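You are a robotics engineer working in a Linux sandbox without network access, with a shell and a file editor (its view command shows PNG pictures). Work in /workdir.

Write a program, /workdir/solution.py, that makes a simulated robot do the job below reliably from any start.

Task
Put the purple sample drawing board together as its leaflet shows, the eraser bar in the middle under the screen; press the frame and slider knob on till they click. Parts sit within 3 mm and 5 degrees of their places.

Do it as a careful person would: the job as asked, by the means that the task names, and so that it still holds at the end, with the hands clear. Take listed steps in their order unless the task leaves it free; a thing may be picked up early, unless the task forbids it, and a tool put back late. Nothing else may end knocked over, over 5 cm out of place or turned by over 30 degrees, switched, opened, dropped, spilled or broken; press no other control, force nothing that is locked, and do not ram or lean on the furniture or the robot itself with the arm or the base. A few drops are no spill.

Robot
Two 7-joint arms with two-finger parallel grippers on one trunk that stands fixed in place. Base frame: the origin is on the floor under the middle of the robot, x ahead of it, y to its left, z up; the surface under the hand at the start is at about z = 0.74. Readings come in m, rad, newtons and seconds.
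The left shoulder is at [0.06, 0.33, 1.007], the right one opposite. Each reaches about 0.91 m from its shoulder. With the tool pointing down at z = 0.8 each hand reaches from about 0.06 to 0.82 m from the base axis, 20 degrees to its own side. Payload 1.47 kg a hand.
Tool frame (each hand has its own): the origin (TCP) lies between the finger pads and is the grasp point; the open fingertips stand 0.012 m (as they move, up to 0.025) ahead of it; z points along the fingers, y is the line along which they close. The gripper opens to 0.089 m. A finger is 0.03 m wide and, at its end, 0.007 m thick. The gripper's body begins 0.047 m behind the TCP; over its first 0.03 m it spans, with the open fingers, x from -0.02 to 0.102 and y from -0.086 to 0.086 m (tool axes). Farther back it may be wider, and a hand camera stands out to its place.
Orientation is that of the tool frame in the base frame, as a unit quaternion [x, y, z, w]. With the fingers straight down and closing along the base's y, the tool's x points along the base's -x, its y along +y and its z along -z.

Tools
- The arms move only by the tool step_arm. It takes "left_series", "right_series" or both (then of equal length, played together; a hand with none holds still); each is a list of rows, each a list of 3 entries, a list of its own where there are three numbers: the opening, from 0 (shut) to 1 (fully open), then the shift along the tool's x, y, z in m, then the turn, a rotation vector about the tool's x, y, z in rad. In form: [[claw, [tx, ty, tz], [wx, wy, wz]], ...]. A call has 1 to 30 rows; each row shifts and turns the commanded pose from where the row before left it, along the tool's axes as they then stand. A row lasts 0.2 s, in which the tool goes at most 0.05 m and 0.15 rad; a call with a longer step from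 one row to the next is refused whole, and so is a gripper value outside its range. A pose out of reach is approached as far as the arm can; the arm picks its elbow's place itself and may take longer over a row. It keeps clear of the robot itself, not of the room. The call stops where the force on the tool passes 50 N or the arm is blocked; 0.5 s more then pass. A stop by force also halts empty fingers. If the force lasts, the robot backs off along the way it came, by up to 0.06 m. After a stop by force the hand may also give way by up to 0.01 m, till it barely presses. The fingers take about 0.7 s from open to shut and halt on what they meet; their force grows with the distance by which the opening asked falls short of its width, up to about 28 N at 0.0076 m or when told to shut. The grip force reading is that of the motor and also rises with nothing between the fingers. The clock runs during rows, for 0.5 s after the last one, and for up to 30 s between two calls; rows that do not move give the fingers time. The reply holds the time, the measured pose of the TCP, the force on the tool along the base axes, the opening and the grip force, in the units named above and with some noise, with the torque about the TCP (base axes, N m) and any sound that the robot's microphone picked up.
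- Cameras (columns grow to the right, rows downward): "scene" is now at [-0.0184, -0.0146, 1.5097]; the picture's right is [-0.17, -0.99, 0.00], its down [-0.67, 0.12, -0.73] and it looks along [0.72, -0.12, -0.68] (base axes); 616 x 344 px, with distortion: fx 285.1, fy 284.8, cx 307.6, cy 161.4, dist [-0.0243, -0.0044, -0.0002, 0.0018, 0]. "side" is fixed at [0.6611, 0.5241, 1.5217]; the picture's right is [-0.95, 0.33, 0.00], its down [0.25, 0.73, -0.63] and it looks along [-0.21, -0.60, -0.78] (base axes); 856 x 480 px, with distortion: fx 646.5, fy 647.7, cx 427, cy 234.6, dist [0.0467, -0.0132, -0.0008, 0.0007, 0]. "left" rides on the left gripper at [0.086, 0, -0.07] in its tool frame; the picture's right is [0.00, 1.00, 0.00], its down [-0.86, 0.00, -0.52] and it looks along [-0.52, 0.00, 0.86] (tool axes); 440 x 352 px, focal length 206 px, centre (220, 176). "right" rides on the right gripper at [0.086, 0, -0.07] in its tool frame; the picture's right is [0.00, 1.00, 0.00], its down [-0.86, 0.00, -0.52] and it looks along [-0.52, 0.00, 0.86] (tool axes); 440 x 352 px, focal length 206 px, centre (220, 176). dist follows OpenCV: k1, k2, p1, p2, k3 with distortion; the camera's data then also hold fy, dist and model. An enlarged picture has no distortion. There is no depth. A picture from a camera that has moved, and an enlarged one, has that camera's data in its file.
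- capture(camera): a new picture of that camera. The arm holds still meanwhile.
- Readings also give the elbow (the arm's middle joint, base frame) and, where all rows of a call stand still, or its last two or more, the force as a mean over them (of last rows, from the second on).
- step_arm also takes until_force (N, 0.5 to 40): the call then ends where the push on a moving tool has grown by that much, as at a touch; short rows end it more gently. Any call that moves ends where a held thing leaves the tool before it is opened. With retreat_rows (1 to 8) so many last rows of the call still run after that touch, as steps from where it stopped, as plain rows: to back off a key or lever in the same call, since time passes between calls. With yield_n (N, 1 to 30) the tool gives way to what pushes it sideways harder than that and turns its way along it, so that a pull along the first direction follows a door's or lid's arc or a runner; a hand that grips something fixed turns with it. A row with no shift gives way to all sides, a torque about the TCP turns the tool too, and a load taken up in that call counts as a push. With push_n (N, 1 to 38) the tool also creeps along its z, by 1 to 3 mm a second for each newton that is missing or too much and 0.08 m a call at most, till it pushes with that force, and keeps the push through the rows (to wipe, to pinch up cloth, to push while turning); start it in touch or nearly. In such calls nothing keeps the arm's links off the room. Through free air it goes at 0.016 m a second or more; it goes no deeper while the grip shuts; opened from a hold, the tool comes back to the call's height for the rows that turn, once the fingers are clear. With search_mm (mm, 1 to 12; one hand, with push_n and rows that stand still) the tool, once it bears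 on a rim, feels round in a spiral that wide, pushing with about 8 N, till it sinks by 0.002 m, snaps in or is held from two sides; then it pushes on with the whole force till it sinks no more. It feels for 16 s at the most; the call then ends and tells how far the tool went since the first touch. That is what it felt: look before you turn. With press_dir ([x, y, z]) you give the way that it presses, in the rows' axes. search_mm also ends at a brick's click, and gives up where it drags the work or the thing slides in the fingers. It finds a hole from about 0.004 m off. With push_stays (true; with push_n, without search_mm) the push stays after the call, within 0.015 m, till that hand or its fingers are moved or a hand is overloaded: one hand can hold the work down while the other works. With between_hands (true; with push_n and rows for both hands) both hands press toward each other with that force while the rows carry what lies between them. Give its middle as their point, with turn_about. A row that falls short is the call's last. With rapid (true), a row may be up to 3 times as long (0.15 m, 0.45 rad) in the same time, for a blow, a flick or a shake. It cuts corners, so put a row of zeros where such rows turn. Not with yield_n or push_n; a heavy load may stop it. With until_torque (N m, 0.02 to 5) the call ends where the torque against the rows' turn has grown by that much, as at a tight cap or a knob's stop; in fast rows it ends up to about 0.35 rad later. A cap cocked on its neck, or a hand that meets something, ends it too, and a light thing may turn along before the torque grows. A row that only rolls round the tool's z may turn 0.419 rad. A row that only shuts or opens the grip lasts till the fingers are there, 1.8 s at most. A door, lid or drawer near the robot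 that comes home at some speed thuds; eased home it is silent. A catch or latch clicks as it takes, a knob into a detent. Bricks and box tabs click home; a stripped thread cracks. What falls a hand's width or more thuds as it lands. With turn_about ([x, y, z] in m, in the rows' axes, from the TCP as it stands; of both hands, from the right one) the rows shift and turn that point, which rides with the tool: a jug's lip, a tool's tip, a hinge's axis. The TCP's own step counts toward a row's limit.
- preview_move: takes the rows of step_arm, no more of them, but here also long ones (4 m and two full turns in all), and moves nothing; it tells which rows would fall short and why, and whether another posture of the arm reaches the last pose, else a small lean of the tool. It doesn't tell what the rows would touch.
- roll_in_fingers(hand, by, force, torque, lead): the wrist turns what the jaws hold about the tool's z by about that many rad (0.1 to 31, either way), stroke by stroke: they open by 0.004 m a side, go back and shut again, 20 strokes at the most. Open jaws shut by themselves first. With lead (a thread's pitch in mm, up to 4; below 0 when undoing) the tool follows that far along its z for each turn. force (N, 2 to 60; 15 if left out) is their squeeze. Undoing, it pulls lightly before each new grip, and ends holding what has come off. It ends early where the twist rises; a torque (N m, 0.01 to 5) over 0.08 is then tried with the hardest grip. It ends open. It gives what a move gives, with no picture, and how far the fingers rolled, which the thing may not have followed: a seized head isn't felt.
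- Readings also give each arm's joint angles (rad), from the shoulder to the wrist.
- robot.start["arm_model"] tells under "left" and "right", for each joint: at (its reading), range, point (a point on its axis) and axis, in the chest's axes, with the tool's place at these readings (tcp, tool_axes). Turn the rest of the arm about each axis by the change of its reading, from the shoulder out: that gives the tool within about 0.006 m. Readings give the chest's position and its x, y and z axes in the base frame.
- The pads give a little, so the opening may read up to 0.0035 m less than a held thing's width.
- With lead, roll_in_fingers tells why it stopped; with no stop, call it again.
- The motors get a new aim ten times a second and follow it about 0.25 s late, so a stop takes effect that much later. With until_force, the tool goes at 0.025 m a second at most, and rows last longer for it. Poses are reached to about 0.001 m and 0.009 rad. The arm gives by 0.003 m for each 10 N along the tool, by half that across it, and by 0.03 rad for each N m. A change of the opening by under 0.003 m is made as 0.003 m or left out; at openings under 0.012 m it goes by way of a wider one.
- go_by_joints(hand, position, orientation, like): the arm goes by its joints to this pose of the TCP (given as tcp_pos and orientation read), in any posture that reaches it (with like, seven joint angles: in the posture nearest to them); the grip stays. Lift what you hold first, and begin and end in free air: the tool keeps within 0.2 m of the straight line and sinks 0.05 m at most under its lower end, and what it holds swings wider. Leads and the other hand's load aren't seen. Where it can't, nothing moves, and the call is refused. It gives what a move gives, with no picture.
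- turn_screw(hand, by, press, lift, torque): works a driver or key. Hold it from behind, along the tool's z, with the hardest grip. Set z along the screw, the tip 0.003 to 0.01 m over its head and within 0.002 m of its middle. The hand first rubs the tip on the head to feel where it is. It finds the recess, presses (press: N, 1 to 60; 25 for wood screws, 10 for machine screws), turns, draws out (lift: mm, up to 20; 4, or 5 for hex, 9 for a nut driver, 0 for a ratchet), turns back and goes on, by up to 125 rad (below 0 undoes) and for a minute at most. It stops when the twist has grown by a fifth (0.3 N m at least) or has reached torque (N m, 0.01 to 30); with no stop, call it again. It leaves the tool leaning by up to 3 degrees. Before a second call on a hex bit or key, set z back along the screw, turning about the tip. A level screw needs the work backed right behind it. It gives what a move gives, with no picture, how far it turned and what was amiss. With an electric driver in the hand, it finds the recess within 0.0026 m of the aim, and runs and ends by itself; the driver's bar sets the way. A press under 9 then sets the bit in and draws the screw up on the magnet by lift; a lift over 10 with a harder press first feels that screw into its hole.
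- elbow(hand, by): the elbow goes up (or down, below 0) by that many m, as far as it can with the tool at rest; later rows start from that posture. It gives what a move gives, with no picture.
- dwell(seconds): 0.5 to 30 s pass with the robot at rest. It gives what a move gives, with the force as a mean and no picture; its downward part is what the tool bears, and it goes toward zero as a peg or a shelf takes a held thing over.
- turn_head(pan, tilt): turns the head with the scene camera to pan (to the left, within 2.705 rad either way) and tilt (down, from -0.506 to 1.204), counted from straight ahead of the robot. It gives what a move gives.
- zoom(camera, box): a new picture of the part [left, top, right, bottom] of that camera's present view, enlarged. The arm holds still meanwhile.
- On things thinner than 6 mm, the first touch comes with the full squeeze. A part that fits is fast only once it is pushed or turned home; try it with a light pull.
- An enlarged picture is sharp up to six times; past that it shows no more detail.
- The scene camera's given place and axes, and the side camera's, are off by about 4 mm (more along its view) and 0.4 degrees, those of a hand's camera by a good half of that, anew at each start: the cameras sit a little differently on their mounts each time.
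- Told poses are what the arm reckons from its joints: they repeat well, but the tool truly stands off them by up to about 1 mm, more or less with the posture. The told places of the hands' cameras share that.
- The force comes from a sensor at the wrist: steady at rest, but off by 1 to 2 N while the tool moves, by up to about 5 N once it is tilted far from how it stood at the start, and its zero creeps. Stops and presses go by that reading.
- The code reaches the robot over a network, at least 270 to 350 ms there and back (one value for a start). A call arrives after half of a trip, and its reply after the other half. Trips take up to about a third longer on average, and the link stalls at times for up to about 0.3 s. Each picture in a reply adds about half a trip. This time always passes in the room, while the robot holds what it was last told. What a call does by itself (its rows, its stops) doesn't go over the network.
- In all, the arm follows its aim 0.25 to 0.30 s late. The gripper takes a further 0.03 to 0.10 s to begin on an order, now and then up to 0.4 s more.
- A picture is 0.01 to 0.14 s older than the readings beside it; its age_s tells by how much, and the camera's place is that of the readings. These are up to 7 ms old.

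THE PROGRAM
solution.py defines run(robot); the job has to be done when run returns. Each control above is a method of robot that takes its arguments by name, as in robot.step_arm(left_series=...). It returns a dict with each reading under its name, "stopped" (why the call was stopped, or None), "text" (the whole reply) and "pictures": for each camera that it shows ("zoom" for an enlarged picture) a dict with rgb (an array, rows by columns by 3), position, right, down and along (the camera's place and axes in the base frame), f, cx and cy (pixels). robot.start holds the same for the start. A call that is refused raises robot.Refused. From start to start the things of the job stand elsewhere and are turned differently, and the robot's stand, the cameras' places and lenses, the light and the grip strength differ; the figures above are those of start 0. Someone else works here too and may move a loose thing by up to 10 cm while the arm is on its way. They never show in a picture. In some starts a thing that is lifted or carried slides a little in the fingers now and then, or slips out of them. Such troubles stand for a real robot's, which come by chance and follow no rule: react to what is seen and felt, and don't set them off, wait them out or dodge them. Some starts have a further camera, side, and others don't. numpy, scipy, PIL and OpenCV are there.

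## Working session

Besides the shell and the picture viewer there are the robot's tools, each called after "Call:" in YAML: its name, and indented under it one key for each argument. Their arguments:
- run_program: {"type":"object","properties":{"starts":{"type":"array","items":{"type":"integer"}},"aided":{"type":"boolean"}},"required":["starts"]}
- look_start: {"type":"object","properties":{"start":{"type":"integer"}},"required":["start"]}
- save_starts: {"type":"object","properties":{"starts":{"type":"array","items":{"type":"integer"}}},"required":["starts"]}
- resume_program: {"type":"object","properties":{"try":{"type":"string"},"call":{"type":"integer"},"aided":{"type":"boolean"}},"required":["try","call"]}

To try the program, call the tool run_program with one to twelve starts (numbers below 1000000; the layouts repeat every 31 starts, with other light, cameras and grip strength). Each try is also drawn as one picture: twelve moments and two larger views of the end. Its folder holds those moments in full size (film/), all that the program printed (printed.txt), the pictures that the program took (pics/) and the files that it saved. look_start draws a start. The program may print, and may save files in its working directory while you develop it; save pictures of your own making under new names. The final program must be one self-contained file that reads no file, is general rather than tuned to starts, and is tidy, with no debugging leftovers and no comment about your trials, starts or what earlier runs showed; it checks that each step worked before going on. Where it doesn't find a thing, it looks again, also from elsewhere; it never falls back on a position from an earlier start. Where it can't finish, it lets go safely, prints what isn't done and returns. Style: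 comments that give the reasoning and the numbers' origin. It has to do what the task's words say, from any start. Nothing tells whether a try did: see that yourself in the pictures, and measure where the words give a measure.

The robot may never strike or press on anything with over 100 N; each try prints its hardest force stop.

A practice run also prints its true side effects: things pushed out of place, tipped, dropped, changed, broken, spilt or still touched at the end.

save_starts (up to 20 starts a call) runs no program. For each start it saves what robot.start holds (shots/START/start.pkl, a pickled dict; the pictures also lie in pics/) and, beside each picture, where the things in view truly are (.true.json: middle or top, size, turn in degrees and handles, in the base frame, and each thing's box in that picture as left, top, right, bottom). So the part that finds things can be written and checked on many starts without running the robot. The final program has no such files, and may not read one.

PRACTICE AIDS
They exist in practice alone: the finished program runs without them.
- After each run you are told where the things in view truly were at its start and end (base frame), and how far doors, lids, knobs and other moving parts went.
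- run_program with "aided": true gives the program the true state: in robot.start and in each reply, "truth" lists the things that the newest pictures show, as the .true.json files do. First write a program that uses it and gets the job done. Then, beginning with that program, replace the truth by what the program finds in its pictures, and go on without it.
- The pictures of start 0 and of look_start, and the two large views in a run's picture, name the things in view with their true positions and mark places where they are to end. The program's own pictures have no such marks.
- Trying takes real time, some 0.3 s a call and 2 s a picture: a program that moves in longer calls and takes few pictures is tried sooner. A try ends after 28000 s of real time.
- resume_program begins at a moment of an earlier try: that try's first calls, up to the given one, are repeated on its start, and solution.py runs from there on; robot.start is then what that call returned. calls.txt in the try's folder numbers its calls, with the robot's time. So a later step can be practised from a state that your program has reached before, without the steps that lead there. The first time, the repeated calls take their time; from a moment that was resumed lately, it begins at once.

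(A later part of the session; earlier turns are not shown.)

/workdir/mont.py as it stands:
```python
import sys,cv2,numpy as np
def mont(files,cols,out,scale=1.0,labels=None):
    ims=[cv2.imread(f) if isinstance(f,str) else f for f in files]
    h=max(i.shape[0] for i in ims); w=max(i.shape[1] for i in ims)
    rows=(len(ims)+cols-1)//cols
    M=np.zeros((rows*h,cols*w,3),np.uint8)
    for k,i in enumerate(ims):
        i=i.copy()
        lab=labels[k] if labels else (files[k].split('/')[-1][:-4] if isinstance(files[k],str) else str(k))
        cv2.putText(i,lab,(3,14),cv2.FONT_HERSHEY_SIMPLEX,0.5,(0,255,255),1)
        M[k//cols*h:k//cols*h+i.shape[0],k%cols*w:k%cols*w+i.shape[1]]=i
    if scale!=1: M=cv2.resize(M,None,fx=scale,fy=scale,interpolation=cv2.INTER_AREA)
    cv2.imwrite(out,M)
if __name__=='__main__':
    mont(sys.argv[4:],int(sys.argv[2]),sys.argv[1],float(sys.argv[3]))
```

Call:
run_program:
  starts: [32,61,36,49,50,53,57,59]

```text
start 32: the program ran to its end; ended at 284 s after 154 calls; force stops 0; side effects: none; picture: runs/024_start32/film.png
truly, at the start (base frame, m): drawing board case middle [0.604, 0.07, 0.75], turned -87.0 degrees; eraser bar middle [0.79, 0.341, 0.752], turned 17.0 degrees; screen panel middle [0.72, 0.28, 0.76], turned -90.0 degrees; round shape stamp middle [0.43, 0.156, 0.751], turned -31.0 degrees; square shape stamp middle [0.439, 0.285, 0.751], turned -149.0 degrees; triangle shape stamp middle [0.749, 0.145, 0.751], turned -85.0 degrees; drawing stylus middle [0.559, 0.28, 0.761], turned -90.0 degrees; screen frame middle [0.631, -0.172, 0.748], turned -112.0 degrees; slider knob middle [0.722, 0.002, 0.747], turned -120.0 degrees; capital a sign letter middle [0.575, 0.445, 0.765],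 turned 170.0 degrees; parts rest middle [0.65, 0.28, 0.75], turned -90.0 degrees; capital h sign letter middle [0.56, 0.53, 0.765], turned -78.0 degrees; capital h sign letter middle [0.66, 0.42, 0.765], turned -82.0 degrees; capital b sign letter middle [0.645, 0.495, 0.765], turned -110.0 degrees
truly, at the end (base frame, m): drawing board case middle [0.604, 0.07, 0.75], turned -87.0 degrees; eraser bar middle [0.591, 0.069, 0.757], turned -87.0 degrees; screen panel middle [0.767, 0.281, 0.756], turned -90.0 degrees; round shape stamp middle [0.43, 0.156, 0.751], turned -31.0 degrees; square shape stamp middle [0.439, 0.285, 0.751], turned -149.0 degrees; triangle shape stamp middle [0.749, 0.145, 0.751], turned -85.0 degrees; drawing stylus middle [0.559, 0.28, 0.761], turned -90.0 degrees; screen frame middle [0.631, -0.172, 0.748], turned -112.0 degrees; slider knob middle [0.722, 0.002, 0.747], turned -120.0 degrees; pink birthday box left front ear middle [0.318, -0.553, 0.741], turned to -0.0 degrees (shut 90.0, open 0.0); pink birthday box left side middle [0.411, -0.553, 0.741], turned to -0.0 degrees (shut 90.0, open 0.0); pink birthday box front wall middle [0.318, -0.66, 0.741], turned to -0.0 degrees (shut 90.0, open 0.0); pink birthday box wall top middle [0.289, -0.66, 0.741], turned to -0.0 degrees (shut 90.0, open 0.0); pink birthday box inner wall middle [0.261, -0.66, 0.741], turned to -0.0 degrees (shut 90.0, open 0.0); pink birthday box middle [0.411, -0.66, 0.741], turned -90.0 degrees; ring case middle [0.44, -0.445, 0.753], turned -80.0 degrees
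truly, parts that move: pink birthday box left front ear turns from 90 (shut) to 0 (open) degrees: -0 at the start, -0 to -0 on the way, -0 at the end; pink birthday box left side turns from 90 (shut) to 0 (open) degrees: -0 at the start, -0 to -0 on the way, -0 at the end; pink birthday box front wall turns from 90 (shut) to 0 (open) degrees: -0 at the start, -0 to -0 on the way, -0 at the end; pink birthday box wall top turns from 90 (shut) to 0 (open) degrees: -0 at the start, -0 to -0 on the way, -0 at the end; pink birthday box inner wall turns from 90 (shut) to 0 (open) degrees: -0 at the start, -0 to -0 on the way, -0 at the end
screen: the fingers did not close on it
screen: stopped in row 3 (left hand): the held thing left the tool; the commanded pose is now the measured one
screen: the fingers did not close on it
screen: it is not where it seemed to be
screen: it is not where it seemed to be
screen: no grip reaches it
Not done: screen, triangle stamp, square stamp, round stamp, frame, knob, stylus.

start 61: the program ran to its end; ended at 608 s after 356 calls; force stops 0; side effects: none; picture: runs/024_start61/film.png
truly, at the start (base frame, m): drawing board case middle [0.607, -0.09, 0.75], turned -90.0 degrees; eraser bar middle [0.621, 0.205, 0.752], turned 85.0 degrees; screen panel middle [0.723, 0.131, 0.76], turned -84.0 degrees; round shape stamp middle [0.735, -0.122, 0.751], turned 25.0 degrees; square shape stamp middle [0.726, -0.204, 0.751], turned 171.0 degrees; triangle shape stamp middle [0.468, -0.078, 0.751], turned 9.0 degrees; drawing stylus middle [0.563, 0.114, 0.761], turned -84.0 degrees; screen frame middle [0.584, -0.34, 0.748], turned 130.0 degrees; slider knob middle [0.712, 0.007, 0.747], turned -83.0 degrees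; capital a sign letter middle [0.575, 0.295, 0.765], turned 170.0 degrees; capital h sign letter middle [0.56, 0.38, 0.765], turned -78.0 degrees; capital h sign letter middle [0.66, 0.27, 0.765], turned -82.0 degrees; ring case middle [0.44, -0.595, 0.753], turned -80.0 degrees; parts rest middle [0.654, 0.124, 0.75], turned -84.0 degrees; capital b sign letter middle [0.645, 0.345, 0.765], turned -110.0 degrees; drawing board leaflet middle [0.893, -0.097, 0.873], turned -90.0 degrees
truly, at the end (base frame, m): drawing board case middle [0.607, -0.09, 0.75], turned -90.0 degrees; eraser bar middle [0.594, -0.09, 0.757], turned -90.0 degrees; screen panel middle [0.615, -0.089, 0.756], turned -90.0 degrees; round shape stamp middle [0.735, -0.122, 0.751], turned 25.0 degrees; square shape stamp middle [0.45, -0.06, 0.751], turned 0.0 degrees; triangle shape stamp middle [0.638, 0.009, 0.764], turned 29.0 degrees; drawing stylus middle [0.563, 0.114, 0.761], turned -84.0 degrees; screen frame middle [0.584, -0.34, 0.748], turned 130.0 degrees; slider knob middle [0.712, 0.007, 0.747], turned -83.0 degrees; ring case middle [0.44, -0.595, 0.753], turned -80.0 degrees; pink birthday box left front ear middle [0.318, -0.703, 0.741], turned to -0.0 degrees (shut 90.0, open 0.0); pink birthday box left side middle [0.411, -0.703, 0.741], turned to -0.0 degrees (shut 90.0, open 0.0); capital r sign letter middle [0.55, 0.57, 0.765], turned -30.0 degrees; capital t sign letter middle [0.555, 0.47, 0.765], turned -125.0 degrees; pink birthday box left back ear middle [0.502, -0.703, 0.741], turned to 0.0 degrees (shut 90.0, open 0.0); capital y sign letter middle [0.555, 0.67, 0.765], turned 10.0 degrees
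truly, parts that move: pink birthday box left front ear turns from 90 (shut) to 0 (open) degrees: -0 at the start, -0 to -0 on the way, -0 at the end; pink birthday box left side turns from 90 (shut) to 0 (open) degrees: -0 at the start, -0 to -0 on the way, -0 at the end; pink birthday box left back ear turns from 90 (shut) to 0 (open) degrees: 0 at the start, 0 to 0 on the way, 0 at the end; pink birthday box front wall turns from 90 (shut) to 0 (open) degrees: -0 at the start, -0 to -0 on the way, -0 at the end; pink birthday box wall top turns from 90 (shut) to 0 (open) degrees: -0 at the start, -0 to -0 on the way, -0 at the end
square stamp: it is not in the fingers as it was
square stamp: it is not in the fingers as it was
square stamp: it is not in the fingers as it was
square stamp: it is not in the fingers as it was
square stamp: it is not in the fingers as it was
square stamp: it is not in the fingers as it was
Not done: square stamp, round stamp, frame, knob, stylus.

start 36: the program ran to its end; ended at 846 s after 517 calls; force stops 0; side effects: none; picture: runs/024_start36/film.png
truly, at the start (base frame, m): drawing board case middle [0.607, -0.09, 0.75], turned -90.0 degrees; eraser bar middle [0.501, 0.004, 0.752], turned 178.0 degrees; screen panel middle [0.723, 0.167, 0.76], turned -87.0 degrees; round shape stamp middle [0.832, 0.189, 0.751], turned 44.0 degrees; square shape stamp middle [0.667, 0.063, 0.751], turned 113.0 degrees; triangle shape stamp middle [0.74, -0.073, 0.751], turned -102.0 degrees; drawing stylus middle [0.562, 0.159, 0.761], turned -87.0 degrees; screen frame middle [0.613, -0.359, 0.748], turned -55.0 degrees; slider knob middle [0.747, -0.228, 0.747], turned -78.0 degrees; drawing board leaflet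 middle [0.883, -0.109, 0.873], turned -90.0 degrees; capital a sign letter middle [0.575, 0.295, 0.765], turned 170.0 degrees; parts rest middle [0.653, 0.163, 0.75], turned -87.0 degrees
truly, at the end (base frame, m): drawing board case middle [0.606, -0.089, 0.75], turned -89.0 degrees; eraser bar middle [0.593, -0.089, 0.757], turned -89.0 degrees; screen panel middle [0.614, -0.088, 0.756], turned -89.0 degrees; round shape stamp middle [0.568, 0.007, 0.764], turned -45.0 degrees; square shape stamp middle [0.604, 0.007, 0.764], turned 1.0 degrees; triangle shape stamp middle [0.636, 0.005, 0.764], turned 150.0 degrees; drawing stylus middle [0.606, -0.184, 0.76], turned 1.0 degrees; screen frame middle [0.614, -0.088, 0.761], turned 91.0 degrees; slider knob middle [0.554, -0.089, 0.769], turned -93.0 degrees; ring case middle [0.44, -0.595, 0.753], turned -80.0 degrees; pink birthday box left front ear middle [0.318, -0.703, 0.741], turned to -0.0 degrees (shut 90.0, open 0.0); pink birthday box left side middle [0.411, -0.703, 0.741], turned to -0.0 degrees (shut 90.0, open 0.0); capital r sign letter middle [0.55, 0.57, 0.765], turned -30.0 degrees; capital t sign letter middle [0.555, 0.47, 0.765], turned -125.0 degrees; pink birthday box left back ear middle [0.502, -0.703, 0.741], turned to 0.0 degrees (shut 90.0, open 0.0); capital y sign letter middle [0.555, 0.67, 0.765], turned 10.0 degrees
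truly, parts that move: pink birthday box left side turns from 90 (shut) to 0 (open) degrees: -0 at the start, -0 to -0 on the way, -0 at the end; pink birthday box left back ear turns from 90 (shut) to 0 (open) degrees: 0 at the start, 0 to 0 on the way, 0 at the end; pink birthday box left front ear turns from 90 (shut) to 0 (open) degrees: -0 at the start, -0 to -0 on the way, -0 at the end; pink birthday box left lid wing turns from 90 (shut) to 0 (open) degrees: 0 at the start, 0 to 0 on the way, 0 at the end
triangle stamp: the right arm fell short by 34 mm
triangle stamp: it is no longer where it was
triangle stamp: the case is not where it was
The drawing board is put together.

start 49: the program ran to its end; ended at 524 s after 331 calls; force stops 0; side effects: none; picture: runs/024_start49/film.png
truly, at the start (base frame, m): drawing board case middle [0.552, 0.066, 0.75], turned -5.0 degrees; eraser bar middle [0.637, 0.39, 0.768], turned 157.0 degrees; screen panel middle [0.719, 0.358, 0.76], turned -89.0 degrees; round shape stamp middle [0.824, 0.369, 0.751], turned 140.0 degrees; square shape stamp middle [0.501, 0.242, 0.751], turned -34.0 degrees; triangle shape stamp middle [0.74, 0.04, 0.751], turned -23.0 degrees; drawing stylus middle [0.557, 0.354, 0.761], turned -89.0 degrees; screen frame middle [0.599, -0.167, 0.748], turned 132.0 degrees; slider knob middle [0.692, 0.217, 0.747], turned -39.0 degrees; capital a sign letter middle [0.575, 0.495, 0.765], turned 170.0 degrees; capital h sign letter middle [0.56, 0.58, 0.765], turned -78.0 degrees; parts rest middle [0.649, 0.356, 0.75], turned -89.0 degrees; capital h sign letter middle [0.66, 0.47, 0.765], turned -82.0 degrees; capital b sign letter middle [0.645, 0.545,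 0.765], turned -110.0 degrees; capital t sign letter middle [0.555, 0.67, 0.765], turned -125.0 degrees; capital p sign letter middle [0.73, 0.535, 0.765], turned -165.0 degrees
truly, at the end (base frame, m): drawing board case middle [0.552, 0.066, 0.75], turned -5.0 degrees; eraser bar middle [0.551, 0.053, 0.757], turned -5.0 degrees; screen panel middle [0.552, 0.074, 0.756], turned -5.0 degrees; round shape stamp middle [0.916, 0.405, 0.751], turned 144.0 degrees; square shape stamp middle [0.456, 0.073, 0.764], turned 175.0 degrees; triangle shape stamp middle [0.459, 0.111, 0.764], turned -5.0 degrees; drawing stylus middle [0.558, 0.354, 0.761], turned -89.0 degrees; screen frame middle [0.599, -0.167, 0.748], turned 132.0 degrees; slider knob middle [0.692, 0.217, 0.747], turned -39.0 degrees; pink birthday box front wall middle [0.318, -0.61, 0.741], turned to -0.0 degrees (shut 90.0, open 0.0); pink birthday box left front ear middle [0.318, -0.503, 0.741], turned to -0.0 degrees (shut 90.0, open 0.0); pink birthday box wall top middle [0.289, -0.61, 0.741], turned to -0.0 degrees (shut 90.0, open 0.0); pink birthday box inner wall middle [0.261, -0.61, 0.741], turned to -0.0 degrees (shut 90.0, open 0.0); pink birthday box middle [0.411, -0.61, 0.741], turned -90.0 degrees; pink birthday box left side middle [0.41, -0.503, 0.741], turned to -0.0 degrees (shut 90.0, open 0.0); pink birthday box right front ear middle [0.318, -0.717, 0.741], turned to -0.0 degrees (shut 90.0, open 0.0)
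truly, parts that move: pink birthday box front wall turns from 90 (shut) to 0 (open) degrees: -0 at the start, -0 to -0 on the way, -0 at the end; pink birthday box left front ear turns from 90 (shut) to 0 (open) degrees: -0 at the start, -0 to -0 on the way, -0 at the end; pink birthday box wall top turns from 90 (shut) to 0 (open) degrees: -0 at the start, -0 to -0 on the way, -0 at the end; pink birthday box inner wall turns from 90 (shut) to 0 (open) degrees: -0 at the start, -0 to -0 on the way, -0 at the end; pink birthday box left side turns from 90 (shut) to 0 (open) degrees: -0 at the start, -0 to -0 on the way, -0 at the end; pink birthday box right front ear turns from 90 (shut) to 0 (open) degrees: -0 at the start, -0 to -0 on the way, -0 at the end
square stamp: it is not in the fingers as it was
round stamp: the fingers did not close on it
round stamp: no grip reaches it
round stamp: no grip reaches it
round stamp: no grip reaches it
round stamp: no grip reaches it
round stamp: no grip reaches it
Not done: round stamp, frame, knob, stylus.

start 50: the program ran to its end; ended at 1453 s after 881 calls; force stops 0; side effects: none; picture: runs/024_start50/film.png
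truly, at the start (base frame, m): drawing board case middle [0.684, -0.011, 0.75], turned 179.0 degrees; eraser bar middle [0.579, 0.171, 0.752], turned 103.0 degrees; screen panel middle [0.765, 0.285, 0.76], turned -94.0 degrees; round shape stamp middle [0.522, 0.096, 0.751], turned -10.0 degrees; square shape stamp middle [0.707, 0.169, 0.751], turned -77.0 degrees; triangle shape stamp middle [0.463, 0.101, 0.751], turned -29.0 degrees; drawing stylus middle [0.604, 0.297, 0.761], turned -94.0 degrees; screen frame middle [0.645, -0.201, 0.748], turned -18.0 degrees; slider knob middle [0.802, -0.129, 0.747], turned 27.0 degrees
truly, at the end (base frame, m): drawing board case middle [0.683, -0.012, 0.75], turned 179.0 degrees; eraser bar middle [0.684, 0.001, 0.757], turned 179.0 degrees; screen panel middle [0.683, -0.019, 0.756], turned 179.0 degrees; round shape stamp middle [0.78, 0.023, 0.764], turned 58.0 degrees; square shape stamp middle [0.779, -0.012, 0.764], turned 179.0 degrees; triangle shape stamp middle [0.782, -0.044, 0.764], turned -61.0 degrees; drawing stylus middle [0.604, 0.297, 0.761], turned -94.0 degrees; screen frame middle [0.683, -0.02, 0.761], turned -1.0 degrees; slider knob middle [0.684, 0.04, 0.77], turned 100.0 degrees; pink birthday box left front ear middle [0.368, -0.553, 0.741], turned to -0.0 degrees (shut 90.0, open 0.0); pink birthday box wall top middle [0.339, -0.66, 0.741], turned to -0.0 degrees (shut 90.0, open 0.0); pink birthday box inner wall middle [0.311, -0.66, 0.741], turned to -0.0 degrees (shut 90.0, open 0.0); pink birthday box front wall middle [0.368, -0.66, 0.741], turned to -0.0 degrees (shut 90.0, open 0.0); pink birthday box left side middle [0.461, -0.553, 0.741], turned to -0.0 degrees (shut 90.0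, open 0.0); pink birthday box middle [0.461, -0.66, 0.741], turned -90.0 degrees; ring case middle [0.49, -0.445, 0.753], turned -80.0 degrees
truly, parts that move: pink birthday box left front ear turns from 90 (shut) to 0 (open) degrees: -0 at the start, -0 to -0 on the way, -0 at the end; pink birthday box wall top turns from 90 (shut) to 0 (open) degrees: -0 at the start, -0 to -0 on the way, -0 at the end; pink birthday box inner wall turns from 90 (shut) to 0 (open) degrees: -0 at the start, -0 to -0 on the way, -0 at the end; pink birthday box front wall turns from 90 (shut) to 0 (open) degrees: -0 at the start, -0 to -0 on the way, -0 at the end; pink birthday box left side turns from 90 (shut) to 0 (open) degrees: -0 at the start, -0 to -0 on the way, -0 at the end; pink birthday box left back ear turns from 90 (shut) to 0 (open) degrees: 0 at the start, 0 to 0 on the way, 0 at the end; pink birthday box back wall turns from 90 (shut) to 0 (open) degrees: -0 at the start, -0 to -0 on the way, -0 at the end; pink birthday box right side turns from 90 (shut) to 0 (open) degrees: -0 at the start, -0 to -0 on the way, -0 at the end
eraser bar: it is no longer where it was
screen: the left arm fell short by 30 mm
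triangle stamp: the fingers met something on the way down
triangle stamp: the fingers met something on the way down
triangle stamp: the case is not where it was
square stamp: it is not in the fingers as it was
square stamp: stopped in row 8 (left hand): the held thing left the tool; the commanded pose is now the measured one
square stamp: the case is not where it was
round stamp: the fingers did not close on it
round stamp: the fingers did not close on it
round stamp: the case is not where it was
knob: it does not sit
knob: it is not where it seemed to be
knob: it is not where it seemed to be
knob: it is not where it seemed to be
knob: it is not where it seemed to be
knob: the case is not where it was
Not done: knob, stylus.

start 53: the program ran to its end; ended at 873 s after 528 calls; force stops 0; side effects: none; picture: runs/024_start53/film.png
truly, at the start (base frame, m): drawing board case middle [0.628, 0.088, 0.75], turned 1.0 degrees; eraser bar middle [0.498, 0.359, 0.752], turned -118.0 degrees; screen panel middle [0.727, 0.309, 0.76], turned -95.0 degrees; round shape stamp middle [0.815, -0.082, 0.751], turned -93.0 degrees; square shape stamp middle [0.768, -0.082, 0.751], turned 117.0 degrees; triangle shape stamp middle [0.696, -0.179, 0.751], turned -171.0 degrees; drawing stylus middle [0.567, 0.323, 0.761], turned -95.0 degrees; screen frame middle [0.639, -0.08, 0.748], turned 10.0 degrees; slider knob middle [0.622, -0.255, 0.747], turned -116.0 degrees; pink birthday box left front ear middle [0.368, -0.553, 0.741], turned to -0.0 degrees (shut 90.0, open 0.0); pink birthday box left side middle [0.46, -0.553, 0.741], turned to -0.0 degrees (shut 90.0, open 0.0); pink birthday box front wall middle [0.368, -0.66, 0.741], turned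 to -0.0 degrees (shut 90.0, open 0.0); pink birthday box wall top middle [0.339, -0.66, 0.741], turned to -0.0 degrees (shut 90.0, open 0.0); pink birthday box inner wall middle [0.311, -0.66, 0.741], turned to -0.0 degrees (shut 90.0, open 0.0); pink birthday box middle [0.46, -0.66, 0.741], turned -90.0 degrees; ring case middle [0.49, -0.445, 0.753], turned -80.0 degrees
truly, at the end (base frame, m): drawing board case middle [0.621, 0.091, 0.75], turned 7.0 degrees; eraser bar middle [0.622, 0.078, 0.757], turned 9.0 degrees; screen panel middle [0.62, 0.099, 0.756], turned 7.0 degrees; round shape stamp middle [0.53, 0.043, 0.764], turned -86.0 degrees; square shape stamp middle [0.526, 0.077, 0.764], turned 97.0 degrees; triangle shape stamp middle [0.519, 0.109, 0.764], turned 127.0 degrees; drawing stylus middle [0.717, 0.102, 0.76], turned 97.0 degrees; screen frame middle [0.62, 0.099, 0.761], turned 7.0 degrees; slider knob middle [0.628, 0.039, 0.769], turned -98.0 degrees; pink birthday box left front ear middle [0.368, -0.553, 0.741], turned to -0.0 degrees (shut 90.0, open 0.0); pink birthday box wall top middle [0.339, -0.66, 0.741], turned to -0.0 degrees (shut 90.0, open 0.0); pink birthday box inner wall middle [0.311, -0.66, 0.741], turned to -0.0 degrees (shut 90.0, open 0.0); pink birthday box front wall middle [0.368, -0.66, 0.741], turned to -0.0 degrees (shut 90.0, open 0.0); pink birthday box left side middle [0.46, -0.553, 0.741], turned to -0.0 degrees (shut 90.0, open 0.0); pink birthday box middle [0.46, -0.66, 0.741], turned -90.0 degrees; ring case middle [0.49, -0.445, 0.753], turned -80.0 degrees
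truly, parts that move: pink birthday box left front ear turns from 90 (shut) to 0 (open) degrees: -0 at the start, -0 to -0 on the way, -0 at the end; pink birthday box left side turns from 90 (shut) to 0 (open) degrees: -0 at the start, -0 to -0 on the way, -0 at the end; pink birthday box front wall turns from 90 (shut) to 0 (open) degrees: -0 at the start, -0 to -0 on the way, -0 at the end; pink birthday box wall top turns from 90 (shut) to 0 (open) degrees: -0 at the start, -0 to -0 on the way, -0 at the end; pink birthday box inner wall turns from 90 (shut) to 0 (open) degrees: -0 at the start, -0 to -0 on the way, -0 at the end; pink birthday box left lid wing turns from 90 (shut) to 0 (open) degrees: 0 at the start, 0 to 0 on the way, 0 at the end; pink birthday box left back ear turns from 90 (shut) to 0 (open) degrees: 0 at the start, 0 to 0 on the way, 0 at the end
eraser bar: stopped in row 12 (left hand): the held thing left the tool; the commanded pose is now the measured one
frame: stopped in row 5 (left hand): the held thing left the tool; the commanded pose is now the measured one
The drawing board is put together.

start 57: the program ran to its end; ended at 704 s after 427 calls; force stops 0; side effects: none; picture: runs/024_start57/film.png
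truly, at the start (base frame, m): drawing board case middle [0.659, -0.079, 0.75], turned 85.0 degrees; eraser bar middle [0.674, 0.179, 0.769], turned -9.0 degrees; screen panel middle [0.746, 0.147, 0.76], turned -96.0 degrees; round shape stamp middle [0.851, 0.206, 0.751], turned 0.0 degrees; square shape stamp middle [0.568, -0.256, 0.751], turned 60.0 degrees; triangle shape stamp middle [0.517, 0.114, 0.751], turned -161.0 degrees; drawing stylus middle [0.586, 0.163, 0.761], turned -96.0 degrees; screen frame middle [0.624, -0.386, 0.748], turned -99.0 degrees; slider knob middle [0.796, -0.056, 0.747], turned -116.0 degrees; capital a sign letter middle [0.625, 0.295, 0.765], turned 170.0 degrees; capital h sign letter middle [0.61, 0.38, 0.765], turned -78.0 degrees; parts rest middle [0.677, 0.154, 0.75], turned -96.0 degrees; capital h sign letter middle [0.71, 0.27, 0.765], turned -82.0 degrees; capital b sign letter middle [0.695, 0.345, 0.765], turned -110.0 degrees; capital t sign letter middle [0.605, 0.47, 0.765], turned -125.0 degrees
truly, at the end (base frame, m): drawing board case middle [0.659, -0.082, 0.75], turned 85.0 degrees; eraser bar middle [0.671, -0.083, 0.757], turned 85.0 degrees; screen panel middle [0.651, -0.081, 0.756], turned -95.0 degrees; round shape stamp middle [0.686, -0.181, 0.764], turned -20.0 degrees; square shape stamp middle [0.651, -0.178, 0.764], turned 85.0 degrees; triangle shape stamp middle [0.619, -0.178, 0.764], turned -156.0 degrees; drawing stylus middle [0.669, 0.013, 0.76], turned 175.0 degrees; screen frame middle [0.651, -0.082, 0.761], turned -95.0 degrees; slider knob middle [0.71, -0.087, 0.769], turned -149.0 degrees; ring case middle [0.49, -0.595, 0.753], turned -80.0 degrees; pink birthday box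 left front ear middle [0.368, -0.703, 0.741], turned to -0.0 degrees (shut 90.0, open 0.0); pink birthday box left side middle [0.461, -0.703, 0.741], turned to -0.0 degrees (shut 90.0, open 0.0); capital r sign letter middle [0.6, 0.57, 0.765], turned -30.0 degrees; pink birthday box wall top middle [0.339, -0.81, 0.741], turned to -0.0 degrees (shut 90.0, open 0.0); pink birthday box inner wall middle [0.311, -0.81, 0.741], turned to -0.0 degrees (shut 90.0, open 0.0); pink birthday box front wall middle [0.368, -0.81, 0.741], turned to -0.0 degrees (shut 90.0, open 0.0)
truly, parts that move: pink birthday box left front ear turns from 90 (shut) to 0 (open) degrees: -0 at the start, -0 to -0 on the way, -0 at the end; pink birthday box left side turns from 90 (shut) to 0 (open) degrees: -0 at the start, -0 to -0 on the way, -0 at the end; pink birthday box wall top turns from 90 (shut) to 0 (open) degrees: -0 at the start, -0 to -0 on the way, -0 at the end; pink birthday box inner wall turns from 90 (shut) to 0 (open) degrees: -0 at the start, -0 to -0 on the way, -0 at the end; pink birthday box front wall turns from 90 (shut) to 0 (open) degrees: -0 at the start, -0 to -0 on the way, -0 at the end; pink birthday box left back ear turns from 90 (shut) to 0 (open) degrees: 0 at the start, 0 to 0 on the way, 0 at the end; pink birthday box left lid wing turns from 90 (shut) to 0 (open) degrees: 0 at the start, 0 to 0 on the way, 0 at the end
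The drawing board is put together.

start 59: the program ran to its end; ended at 675 s after 438 calls; force stops 0; side effects: none; picture: runs/024_start59/film.png
truly, at the start (base frame, m): drawing board case middle [0.679, 0.025, 0.75], turned -92.0 degrees; eraser bar middle [0.675, 0.278, 0.768], turned 161.0 degrees; screen panel middle [0.746, 0.292, 0.76], turned -95.0 degrees; round shape stamp middle [0.787, -0.014, 0.751], turned -136.0 degrees; square shape stamp middle [0.768, 0.177, 0.751], turned -69.0 degrees; triangle shape stamp middle [0.798, 0.113, 0.751], turned 64.0 degrees; drawing stylus middle [0.586, 0.307, 0.761], turned -95.0 degrees; screen frame middle [0.55, -0.225, 0.748], turned -61.0 degrees; slider knob middle [0.605, 0.185, 0.747], turned -58.0 degrees; ring case middle [0.49, -0.445, 0.753], turned -80.0 degrees; parts rest middle [0.677, 0.299, 0.75], turned -95.0 degrees; capital a sign letter middle [0.625, 0.445, 0.765], turned 170.0 degrees
truly, at the end (base frame, m): drawing board case middle [0.677, 0.026, 0.75], turned -92.0 degrees; eraser bar middle [0.664, 0.027, 0.757], turned -92.0 degrees; screen panel middle [0.685, 0.025, 0.755], turned -92.0 degrees; round shape stamp middle [0.644, 0.123, 0.764], turned -152.0 degrees; square shape stamp middle [0.679, 0.122, 0.764], turned -92.0 degrees; triangle shape stamp middle [0.711, 0.124, 0.764], turned 29.0 degrees; drawing stylus middle [0.673, -0.071, 0.76], turned -2.0 degrees; screen frame middle [0.685, 0.025, 0.761], turned 88.0 degrees; slider knob middle [0.625, 0.028, 0.769], turned -89.0 degrees; pink birthday box left front ear middle [0.368, -0.553, 0.741], turned to -0.0 degrees (shut 90.0, open 0.0); pink birthday box wall top middle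 [0.339, -0.66, 0.741], turned to -0.0 degrees (shut 90.0, open 0.0); pink birthday box inner wall middle [0.311, -0.66, 0.741], turned to -0.0 degrees (shut 90.0, open 0.0); pink birthday box front wall middle [0.368, -0.66, 0.741], turned to -0.0 degrees (shut 90.0, open 0.0); pink birthday box left side middle [0.46, -0.553, 0.741], turned to -0.0 degrees (shut 90.0, open 0.0); pink birthday box middle [0.46, -0.66, 0.741], turned -90.0 degrees; ring case middle [0.49, -0.445, 0.753], turned -80.0 degrees
truly, parts that move: pink birthday box left front ear turns from 90 (shut) to 0 (open) degrees: -0 at the start, -0 to -0 on the way, -0 at the end; pink birthday box wall top turns from 90 (shut) to 0 (open) degrees: -0 at the start, -0 to -0 on the way, -0 at the end; pink birthday box inner wall turns from 90 (shut) to 0 (open) degrees: -0 at the start, -0 to -0 on the way, -0 at the end; pink birthday box front wall turns from 90 (shut) to 0 (open) degrees: -0 at the start, -0 to -0 on the way, -0 at the end; pink birthday box left side turns from 90 (shut) to 0 (open) degrees: -0 at the start, -0 to -0 on the way, -0 at the end; pink birthday box left back ear turns from 90 (shut) to 0 (open) degrees: 0 at the start, 0 to 0 on the way, 0 at the end; pink birthday box left lid wing turns from 90 (shut) to 0 (open) degrees: 0 at the start, 0 to 0 on the way, 0 at the end
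round stamp: it is no longer where it was
The drawing board is put together.
```

```bash
cd /workdir
python3 summ.py runs/024_* | cut -c1-420
```

```text
024_start32:
  [17]eraser lh4p16c5.7 v-0.3 (0.3,-0.3)
  [60]screen lh0p0c1.1 [74]!grasp the fingers did not close on it [76]!recover row 3 (left hand): SLIP
  [87]screen lh0p0c1.5 [100]!grasp the fingers did not close on it
  [111]screen [118]!locate it is not where it seemed to be
  [125]screen [131]!locate it is not where it seemed to be
  [138]screen search screen lh0p-16cinf [153]!grasp no grip reaches it
  calls 154 real 225
024_start36:
  [19]eraser lh1p0c0.4 v0.2 (0.4,-0.2)
  [69]screen lh0p8c2.1 v0.9 (0.5,-0.2)
  [109]triang rh0p8c1.3 [124]!go the right arm fell short by 34 mm
  [131]triang rh0p8c0.9 [141]!grasp it is no longer where it was
  [149]triang lh0p8c1.4 [175]!refit_case the case is not where it was
  [202]triang rh0p0c0.0 v0.8 (0.6,-0.9)
  [241]square lh0p0c0.3 v-0.2 (0.5,-0.8)
  [283]round lh0p32c2.6 v-0.5 (0.2,-0.9)
  [326]frame rh3p0c0.0 v1.8 (0.3,1.5) rh0p0c0.0 *snap@20.9 (0.2,0.2)
  [388]knob rh0p0c1.1 v1.5 (0.1,1.7) rh0p0c0.0 *snap@14.7 (0.5,0.4)
  [448]stylus rh0p0c5.3 v2.5 (0.3,0.3) inspect (0.6,-0.8) (0.4,-1.0) (0.4,-1.4) slider 0.0
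  calls 517 real 633
024_start49:
  [17]eraser lh2p0c1.2 v1.8 (0.6,-0.4)
  [56]screen lh0p0c1.4 v4.9 (0.5,-0.3)
  [97]triang lh0p8c1.6 v0.1 (0.6,-0.6)
  [140]square lh0p0c0.0 v6.2 [177]!insert it is not in the fingers as it was
  [193]square lh0p0c0.0 v0.5 (0.5,-0.1)
  [233]round lh0p24c2.2 [250]!grasp the fingers did not close on it
  [261]round lh0p-24cinf [268]!grasp no grip reaches it
  [276]round lh0p-24cinf [283]!grasp no grip reaches it
  [291]round lh0p-24cinf [298]!grasp no grip reaches it
  [306]round lh0p-24cinf [313]!grasp no grip reaches it
  [321]round lh0p-24cinf [329]!grasp no grip reaches it
  calls 331 real 416
024_start50:
  [17]eraser rh1p16c2.2 [39]!grasp it is no longer where it was
  [47]eraser rh1p16c2.2 v2.2 (3.2,2.4) rh1p16c1.9 v0.5 (0.7,-0.6)
  [128]screen lh0p8c5.7 [153]!go the left arm fell short by 30 mm
  [169]screen rh0p8c1.8 v2.0 (0.6,-0.4)
  [209]triang rh0p24c2.6 [225]!grasp the fingers met something on the way down
  [236]triang rh0p32c3.0 [252]!grasp the fingers met something on the way down
  [263]triang lh0p32c3.0 v0.2 [306]!refit_case the case is not where it was
  [325]triang (7.8,10.3) rh0p24c2.3 v1.4 (0.5,-0.8)
  [364]square lh0p32c2.6 [393]!insert it is not in the fingers as it was [394]!go row 8 (left hand): SLIP
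  [405]square lh0p32c2.6 [430]!refit_case the case is not where it was
  [457]square rh0p32c2.6 v0.1 (0.4,-0.6)
  [496]round lh0p24c2.6 [514]!grasp the fingers did not close on it
  [525]round lh0p24c2.6 [538]!grasp the fingers did not close on it
  [549]round lh0p24c2.6 v-0.7 [591]!refit_case the case is not where it was
  [610]round (0.1,-1.0)
  [617]frame rh3p0c0.1 v1.5 (0.4,1.4) rh0p8c0.8 *snap@22.9 (0.1,0.0)
  [680]knob rh0p24c2.9 v1.1 (0.1,1.6) lh0p0c0.7 (0.1,1.7) lh0p0c0.7 (0.1,1.6) lh0p0c0.6 (0.2,1.6) lh0p0c0.7 (0.1,1.5) lh0p0c0.6 [805]!install it does not sit
  [813]knob [819]!locate it is not where it seemed to be
  [826]knob [835]!locate it is not where it seemed to be
  [843]knob [849]!locate it is not where it seemed to be
  [857]knob [865]!locate it is not where it seemed to be
  [873]knob [879]!refit_case the case is not where it was
  calls 881 real 969
024_start53:
  [18]eraser lh1p0c0.9 [38]!go row 12 (left hand): SLIP
  [49]eraser lh4p0c4.4 v-0.2 (0.3,-0.5)
  [90]screen lh0p0c1.6 v5.0 (0.5,-0.6)
  [127]triang rh0p0c0.0 v-0.2 (0.2,0.2)
  [182]square rh0p16c2.1 v7.0 v6.6 S1.7 (0.4,-0.8)
  [234]round rh0p32c2.6 v-0.4 (0.3,-1.3)
  [277]frame lh3p0c0.5 [297]!go row 5 (left hand): SLIP
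  [308]frame rh0p0c0.9 v1.3 (0.2,1.4) lh0p0c0.3 *snap@17.3 (0.1,0.2)
  [372]knob rh0p0c0.9 v1.1 (1.1,1.3) rh0p0c0.2 *snap@14.7 (0.1,0.1)
  [438]stylus lh0p0c3.7 v0.6 (0.6,0.8) inspect (0.6,-0.2) (0.3,-1.0) (0.3,-1.1) slider 2.8 lh0p-16c1.2 slider 0.4
  calls 528 real 664
024_start57:
  [17]eraser lh2p16c2.2 v0.7 (0.3,-0.3)
  [64]screen lh0p16c4.1 v-0.1 (0.4,-0.4)
  [105]triang rh0p0c0.3 v0.5 (0.8,-1.2)
  [145]square rh0p0c0.0 v-0.1 (0.4,-0.8)
  [180]round lh0p32c2.9 v-1.0 (0.4,-1.2)
  [226]frame rh3p0c0.0 v1.7 (0.2,1.4) rh0p0c0.0 *snap@19.8 (0.1,0.2)
  [292]knob rh0p32c2.9 v1.0 (0.5,1.5) rh0p8c0.8 *snap@13.7 (0.7,0.2)
  [356]stylus lh0p0c3.1 v3.1 (0.9,0.8) inspect (0.6,-0.7) (0.2,-0.8) (0.3,-1.5) slider 0.1
  calls 427 real 537
024_start59:
  [18]eraser lh1p0c0.8 v0.6 (0.6,-0.3)
  [63]screen lh0p0c2.6 v5.7 (0.2,-0.5)
  [100]triang lh0p24c2.3 v0.2 (0.6,-0.9)
  [141]square lh0p8c1.0 v-0.0 (0.1,-0.4)
  [180]round lh0p32c2.8 [191]!grasp it is no longer where it was
  [199]round rh0p24c2.4 v-0.3 (0.4,-1.3)
  [246]frame rh4p0c1.0 v1.3 (0.4,1.5) rh0p16c1.0 *snap@22.8 (0.2,0.2)
  [312]knob lh0p0c0.8 v1.3 (0.6,1.6) lh0p0c0.0 *snap@15.7 (0.4,0.5)
  [377]stylus lh0p16c5.0 v2.7 (0.6,0.4) inspect (0.6,-1.0) (0.2,-0.6) (0.3,-1.2) slider 0.8
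  calls 438 real 538
024_start61:
  [17]eraser lh4p0c5.5 v-0.5 (0.5,-0.2)
  [66]screen lh0p8c2.2 v0.9 (0.6,-0.3)
  [102]triang lh0p0c0.0 v0.6 (0.4,-1.6)
  [141]square rh0p0c0.0 [164]!insert it is not in the fingers as it was
  [179]square rh0p0c0.0 [203]!insert it is not in the fingers as it was
  [219]square rh0p0c0.0 [240]!insert it is not in the fingers as it was
  [255]square rh0p0c0.0 [279]!insert it is not in the fingers as it was
  [295]square rh0p0c0.0 [314]!insert it is not in the fingers as it was
  [329]square rh0p0c0.0 [347]!insert it is not in the fingers as it was
  calls 356 real 438
```

```bash
cd /workdir; awk -F'[][]' '$2>=58' runs/024_start32/log.txt | grep -v settle | cut -c1-260 | head -70; ls runs/024_start32/ov | tr '\n' ' '
```

```text
[60]     fit 57 case [0.97] 1043 d [ 0.29 -0.45 -0.12 -0.    0.   -0.07] z 0.1 tilt 0.0
[60]     fit 57 eraser bar [0.96 0.96 0.63 0.96 0.64 0.96 0.96 0.64 0.96] 465 d [ 0.11 -0.48 -0.43 -0.07  0.08  0.11] z 5.0 tilt 0.1
[60] aside 0.27 above -0.31
[60] install screen t=107
[60] locate left screen t=107
[66]     fit 63 screen [0.72 0.   0.   0.   0.   0.   0.   0.   0.   0.   0.   0.   0.   0.68] 678 d [-0.4  -0.75  3.85  0.24  4.5   0.42] z 19.7 tilt 4.4
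[66] aside 239.22 above 9.74
[66]   plan left hold 0 pitch 0 roll 0 cost 1.1 staged False tilt after 0
[66] grasp screen  t=118
[71]     fit 70 screen [0.52] 362 d [-0.97 -1.23 -0.05  0.01 -0.01 -0.03] z 21.8 tilt 0.0
[72]     l {'until_force': 4} F [0.1, -0.5, 0.2] gap 0.0669 z 0.786 
[74] TROUBLE grasp the fingers did not close on it
[74] recover t=132
[76]     l {} F [0.0, -0.7, 0.4] gap 0.0042 z 0.8088 stopped in row 3 (left hand): the held thing left the tool
[76] TROUBLE recover stopped in row 3 (left hand): the held thing left the tool; the commanded pose is now the measured one
[76] recover t=140
[79] survey t=144
[87]   sighted {'cas': (604, 68, 10, 0), 'era': (590, 68, 16, 0), 'scr': (747, 280, 19, 0), 'tri': (743, 147, 10, 0), 'squ': (438, 285, 11, 0), 'rou': (428, 156, 10, 0), 'fra': (630, -174, 8, 0), 'kno': (721, 0, 9, 12), 'sty': (559, 281, 21, 0)}
[87] install screen t=151
[87] locate left screen t=151
[93]     fit 90 screen [0.69 0.   0.   0.   0.   0.   0.   0.   0.   0.   0.   0.   0.   0.65] 678 d [-0.57 -0.71  4.22  0.42  4.65  0.32] z 20.0 tilt 4.5
[93] aside 252.13 above 10.00
[93]   plan left hold 0 pitch 0 roll 0 cost 1.5 staged False tilt after 0
[93] grasp screen  t=167
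[97]     fit 96 screen [0.5] 362 d [-0.87 -1.01 -0.01  0.01 -0.01 -0.04] z 22.1 tilt 0.0
[98]     l {'until_force': 4} F [0.5, -1.1, 0.4] gap 0.0669 z 0.7858 
[100] TROUBLE grasp the fingers did not close on it
[100] recover t=182
[103] survey t=187
[111]   sighted {'cas': (604, 68, 10, 0), 'era': (590, 68, 16, 0), 'scr': (740, 272, 40, 58), 'tri': (743, 147, 10, 0), 'squ': (438, 285, 11, 0), 'rou': (428, 156, 10, 0), 'fra': (630, -174, 8, 0), 'kno': (721, 0, 9, 12), 'sty': (559, 281, 21, 0)}
[111] install screen t=194
[111] locate left screen t=194
[118] TROUBLE locate it is not where it seemed to be
[118]     fit 115 screen [0.04] 595 d [-0.27  1.14 -0.03  0.45  0.47 -0.46] z 39.1 tilt 59.3
[118] recover t=213
[118] survey t=213
[125]   sighted {'cas': (604, 68, 10, 0), 'era': (590, 68, 16, 0), 'scr': (740, 272, 40, 58), 'tri': (743, 147, 10, 0), 'squ': (438, 286, 11, 0), 'rou': (428, 156, 10, 0), 'fra': (630, -174, 8, 0), 'kno': (721, 0, 9, 12), 'sty': (559, 281, 21, 0)}
[125] install screen t=219
[125] locate left screen t=219
[131] TROUBLE locate it is not where it seemed to be
[131]     fit 128 screen [0.03] 599 d [-0.15  1.04  0.34  0.6  -0.7  -1.11] z 39.5 tilt 58.0
[131] recover t=237
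[131] survey t=237
[138]   sighted {'cas': (604, 68, 10, 0), 'era': (590, 68, 16, 0), 'tri': (743, 147, 10, 0), 'squ': (438, 285, 10, 0), 'rou': (428, 156, 10, 0), 'fra': (630, -174, 8, 0), 'kno': (723, 0, 7, 0), 'sty': (559, 281, 21, 0)}
[138] install screen t=243
[138] search screen t=243
[147]     fit 147 screen [0.19 0.23 0.42 0.47 0.72 0.52] 131 d [ -5.9  -16.19  16.41  -6.08  28.95 -16.04] z 16.4 tilt 29.5
[147] locate left screen t=268
[153]     fit 150 screen [0.8] 647 d [ 2.53  0.17 -3.39  2.29 -1.39  0.7 ] z 13.0 tilt 28.0
[153] aside 267.32 above 14.74
[153]   plan left hold 0 pitch -16 roll 0 cost inf staged False tilt after 0
[153] grasp screen  t=278
[153] TROUBLE grasp no grip reaches it
[153] recover t=278
[154] mounts [array([-1.85, -0.24, -7.59, -0.3 , -1.76,  0.45]), None] real 225
008_survey.jpg 011_case.jpg 014_case.jpg 017_case.jpg 017_survey.jpg 020_eraser.jpg 023_eraser.jpg 026_eraser.jpg 039_case.jpg 039_eraser.jpg 043_case.jpg 043_eraser.jpg 057_case.jpg 057_eraser.jpg 060_case.jpg 060_eraser.jpg 063_screen.jpg 066_screen.jpg 070_screen.jpg 087_survey.jpg 090_screen.jpg 093_screen.jpg 096_screen.jpg 111_survey.jpg 115_screen.jpg 118_screen.jpg 125_survey.jpg 128_screen.jpg 131_screen.jpg 138_survey.jpg 147_screen.jpg 150_screen.jpg 153_screen.jpg 
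```

View /workdir/runs/024_start32/film.png

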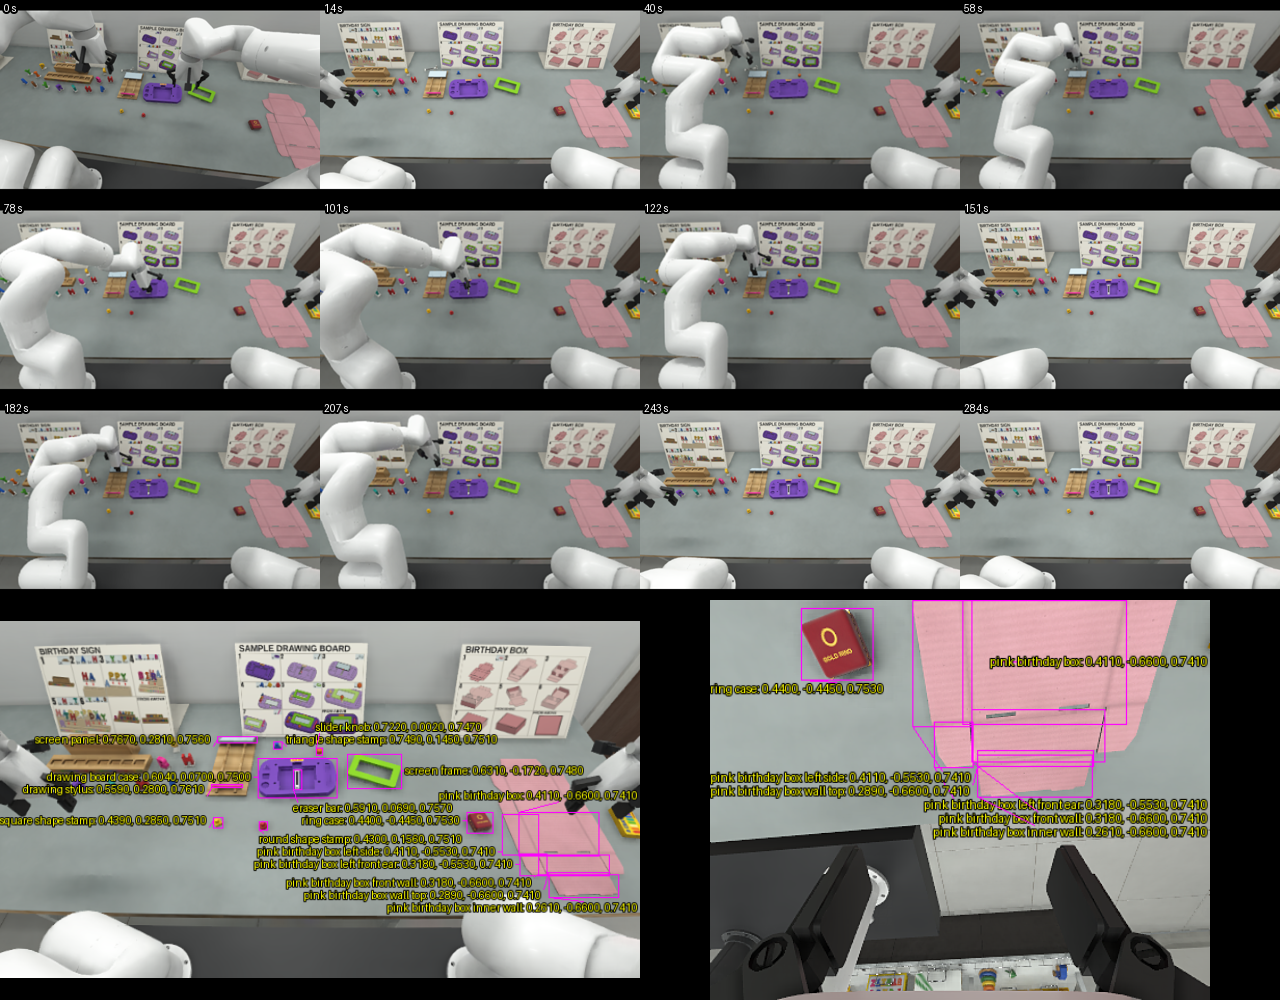

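```bash
cd /workdir; python3 mont.py tmp/m.png 3 1.3 runs/024_start32/ov/{063_screen,066_screen,070_screen,115_screen,150_screen,153_screen}.jpg
```

```text
(no output)
```

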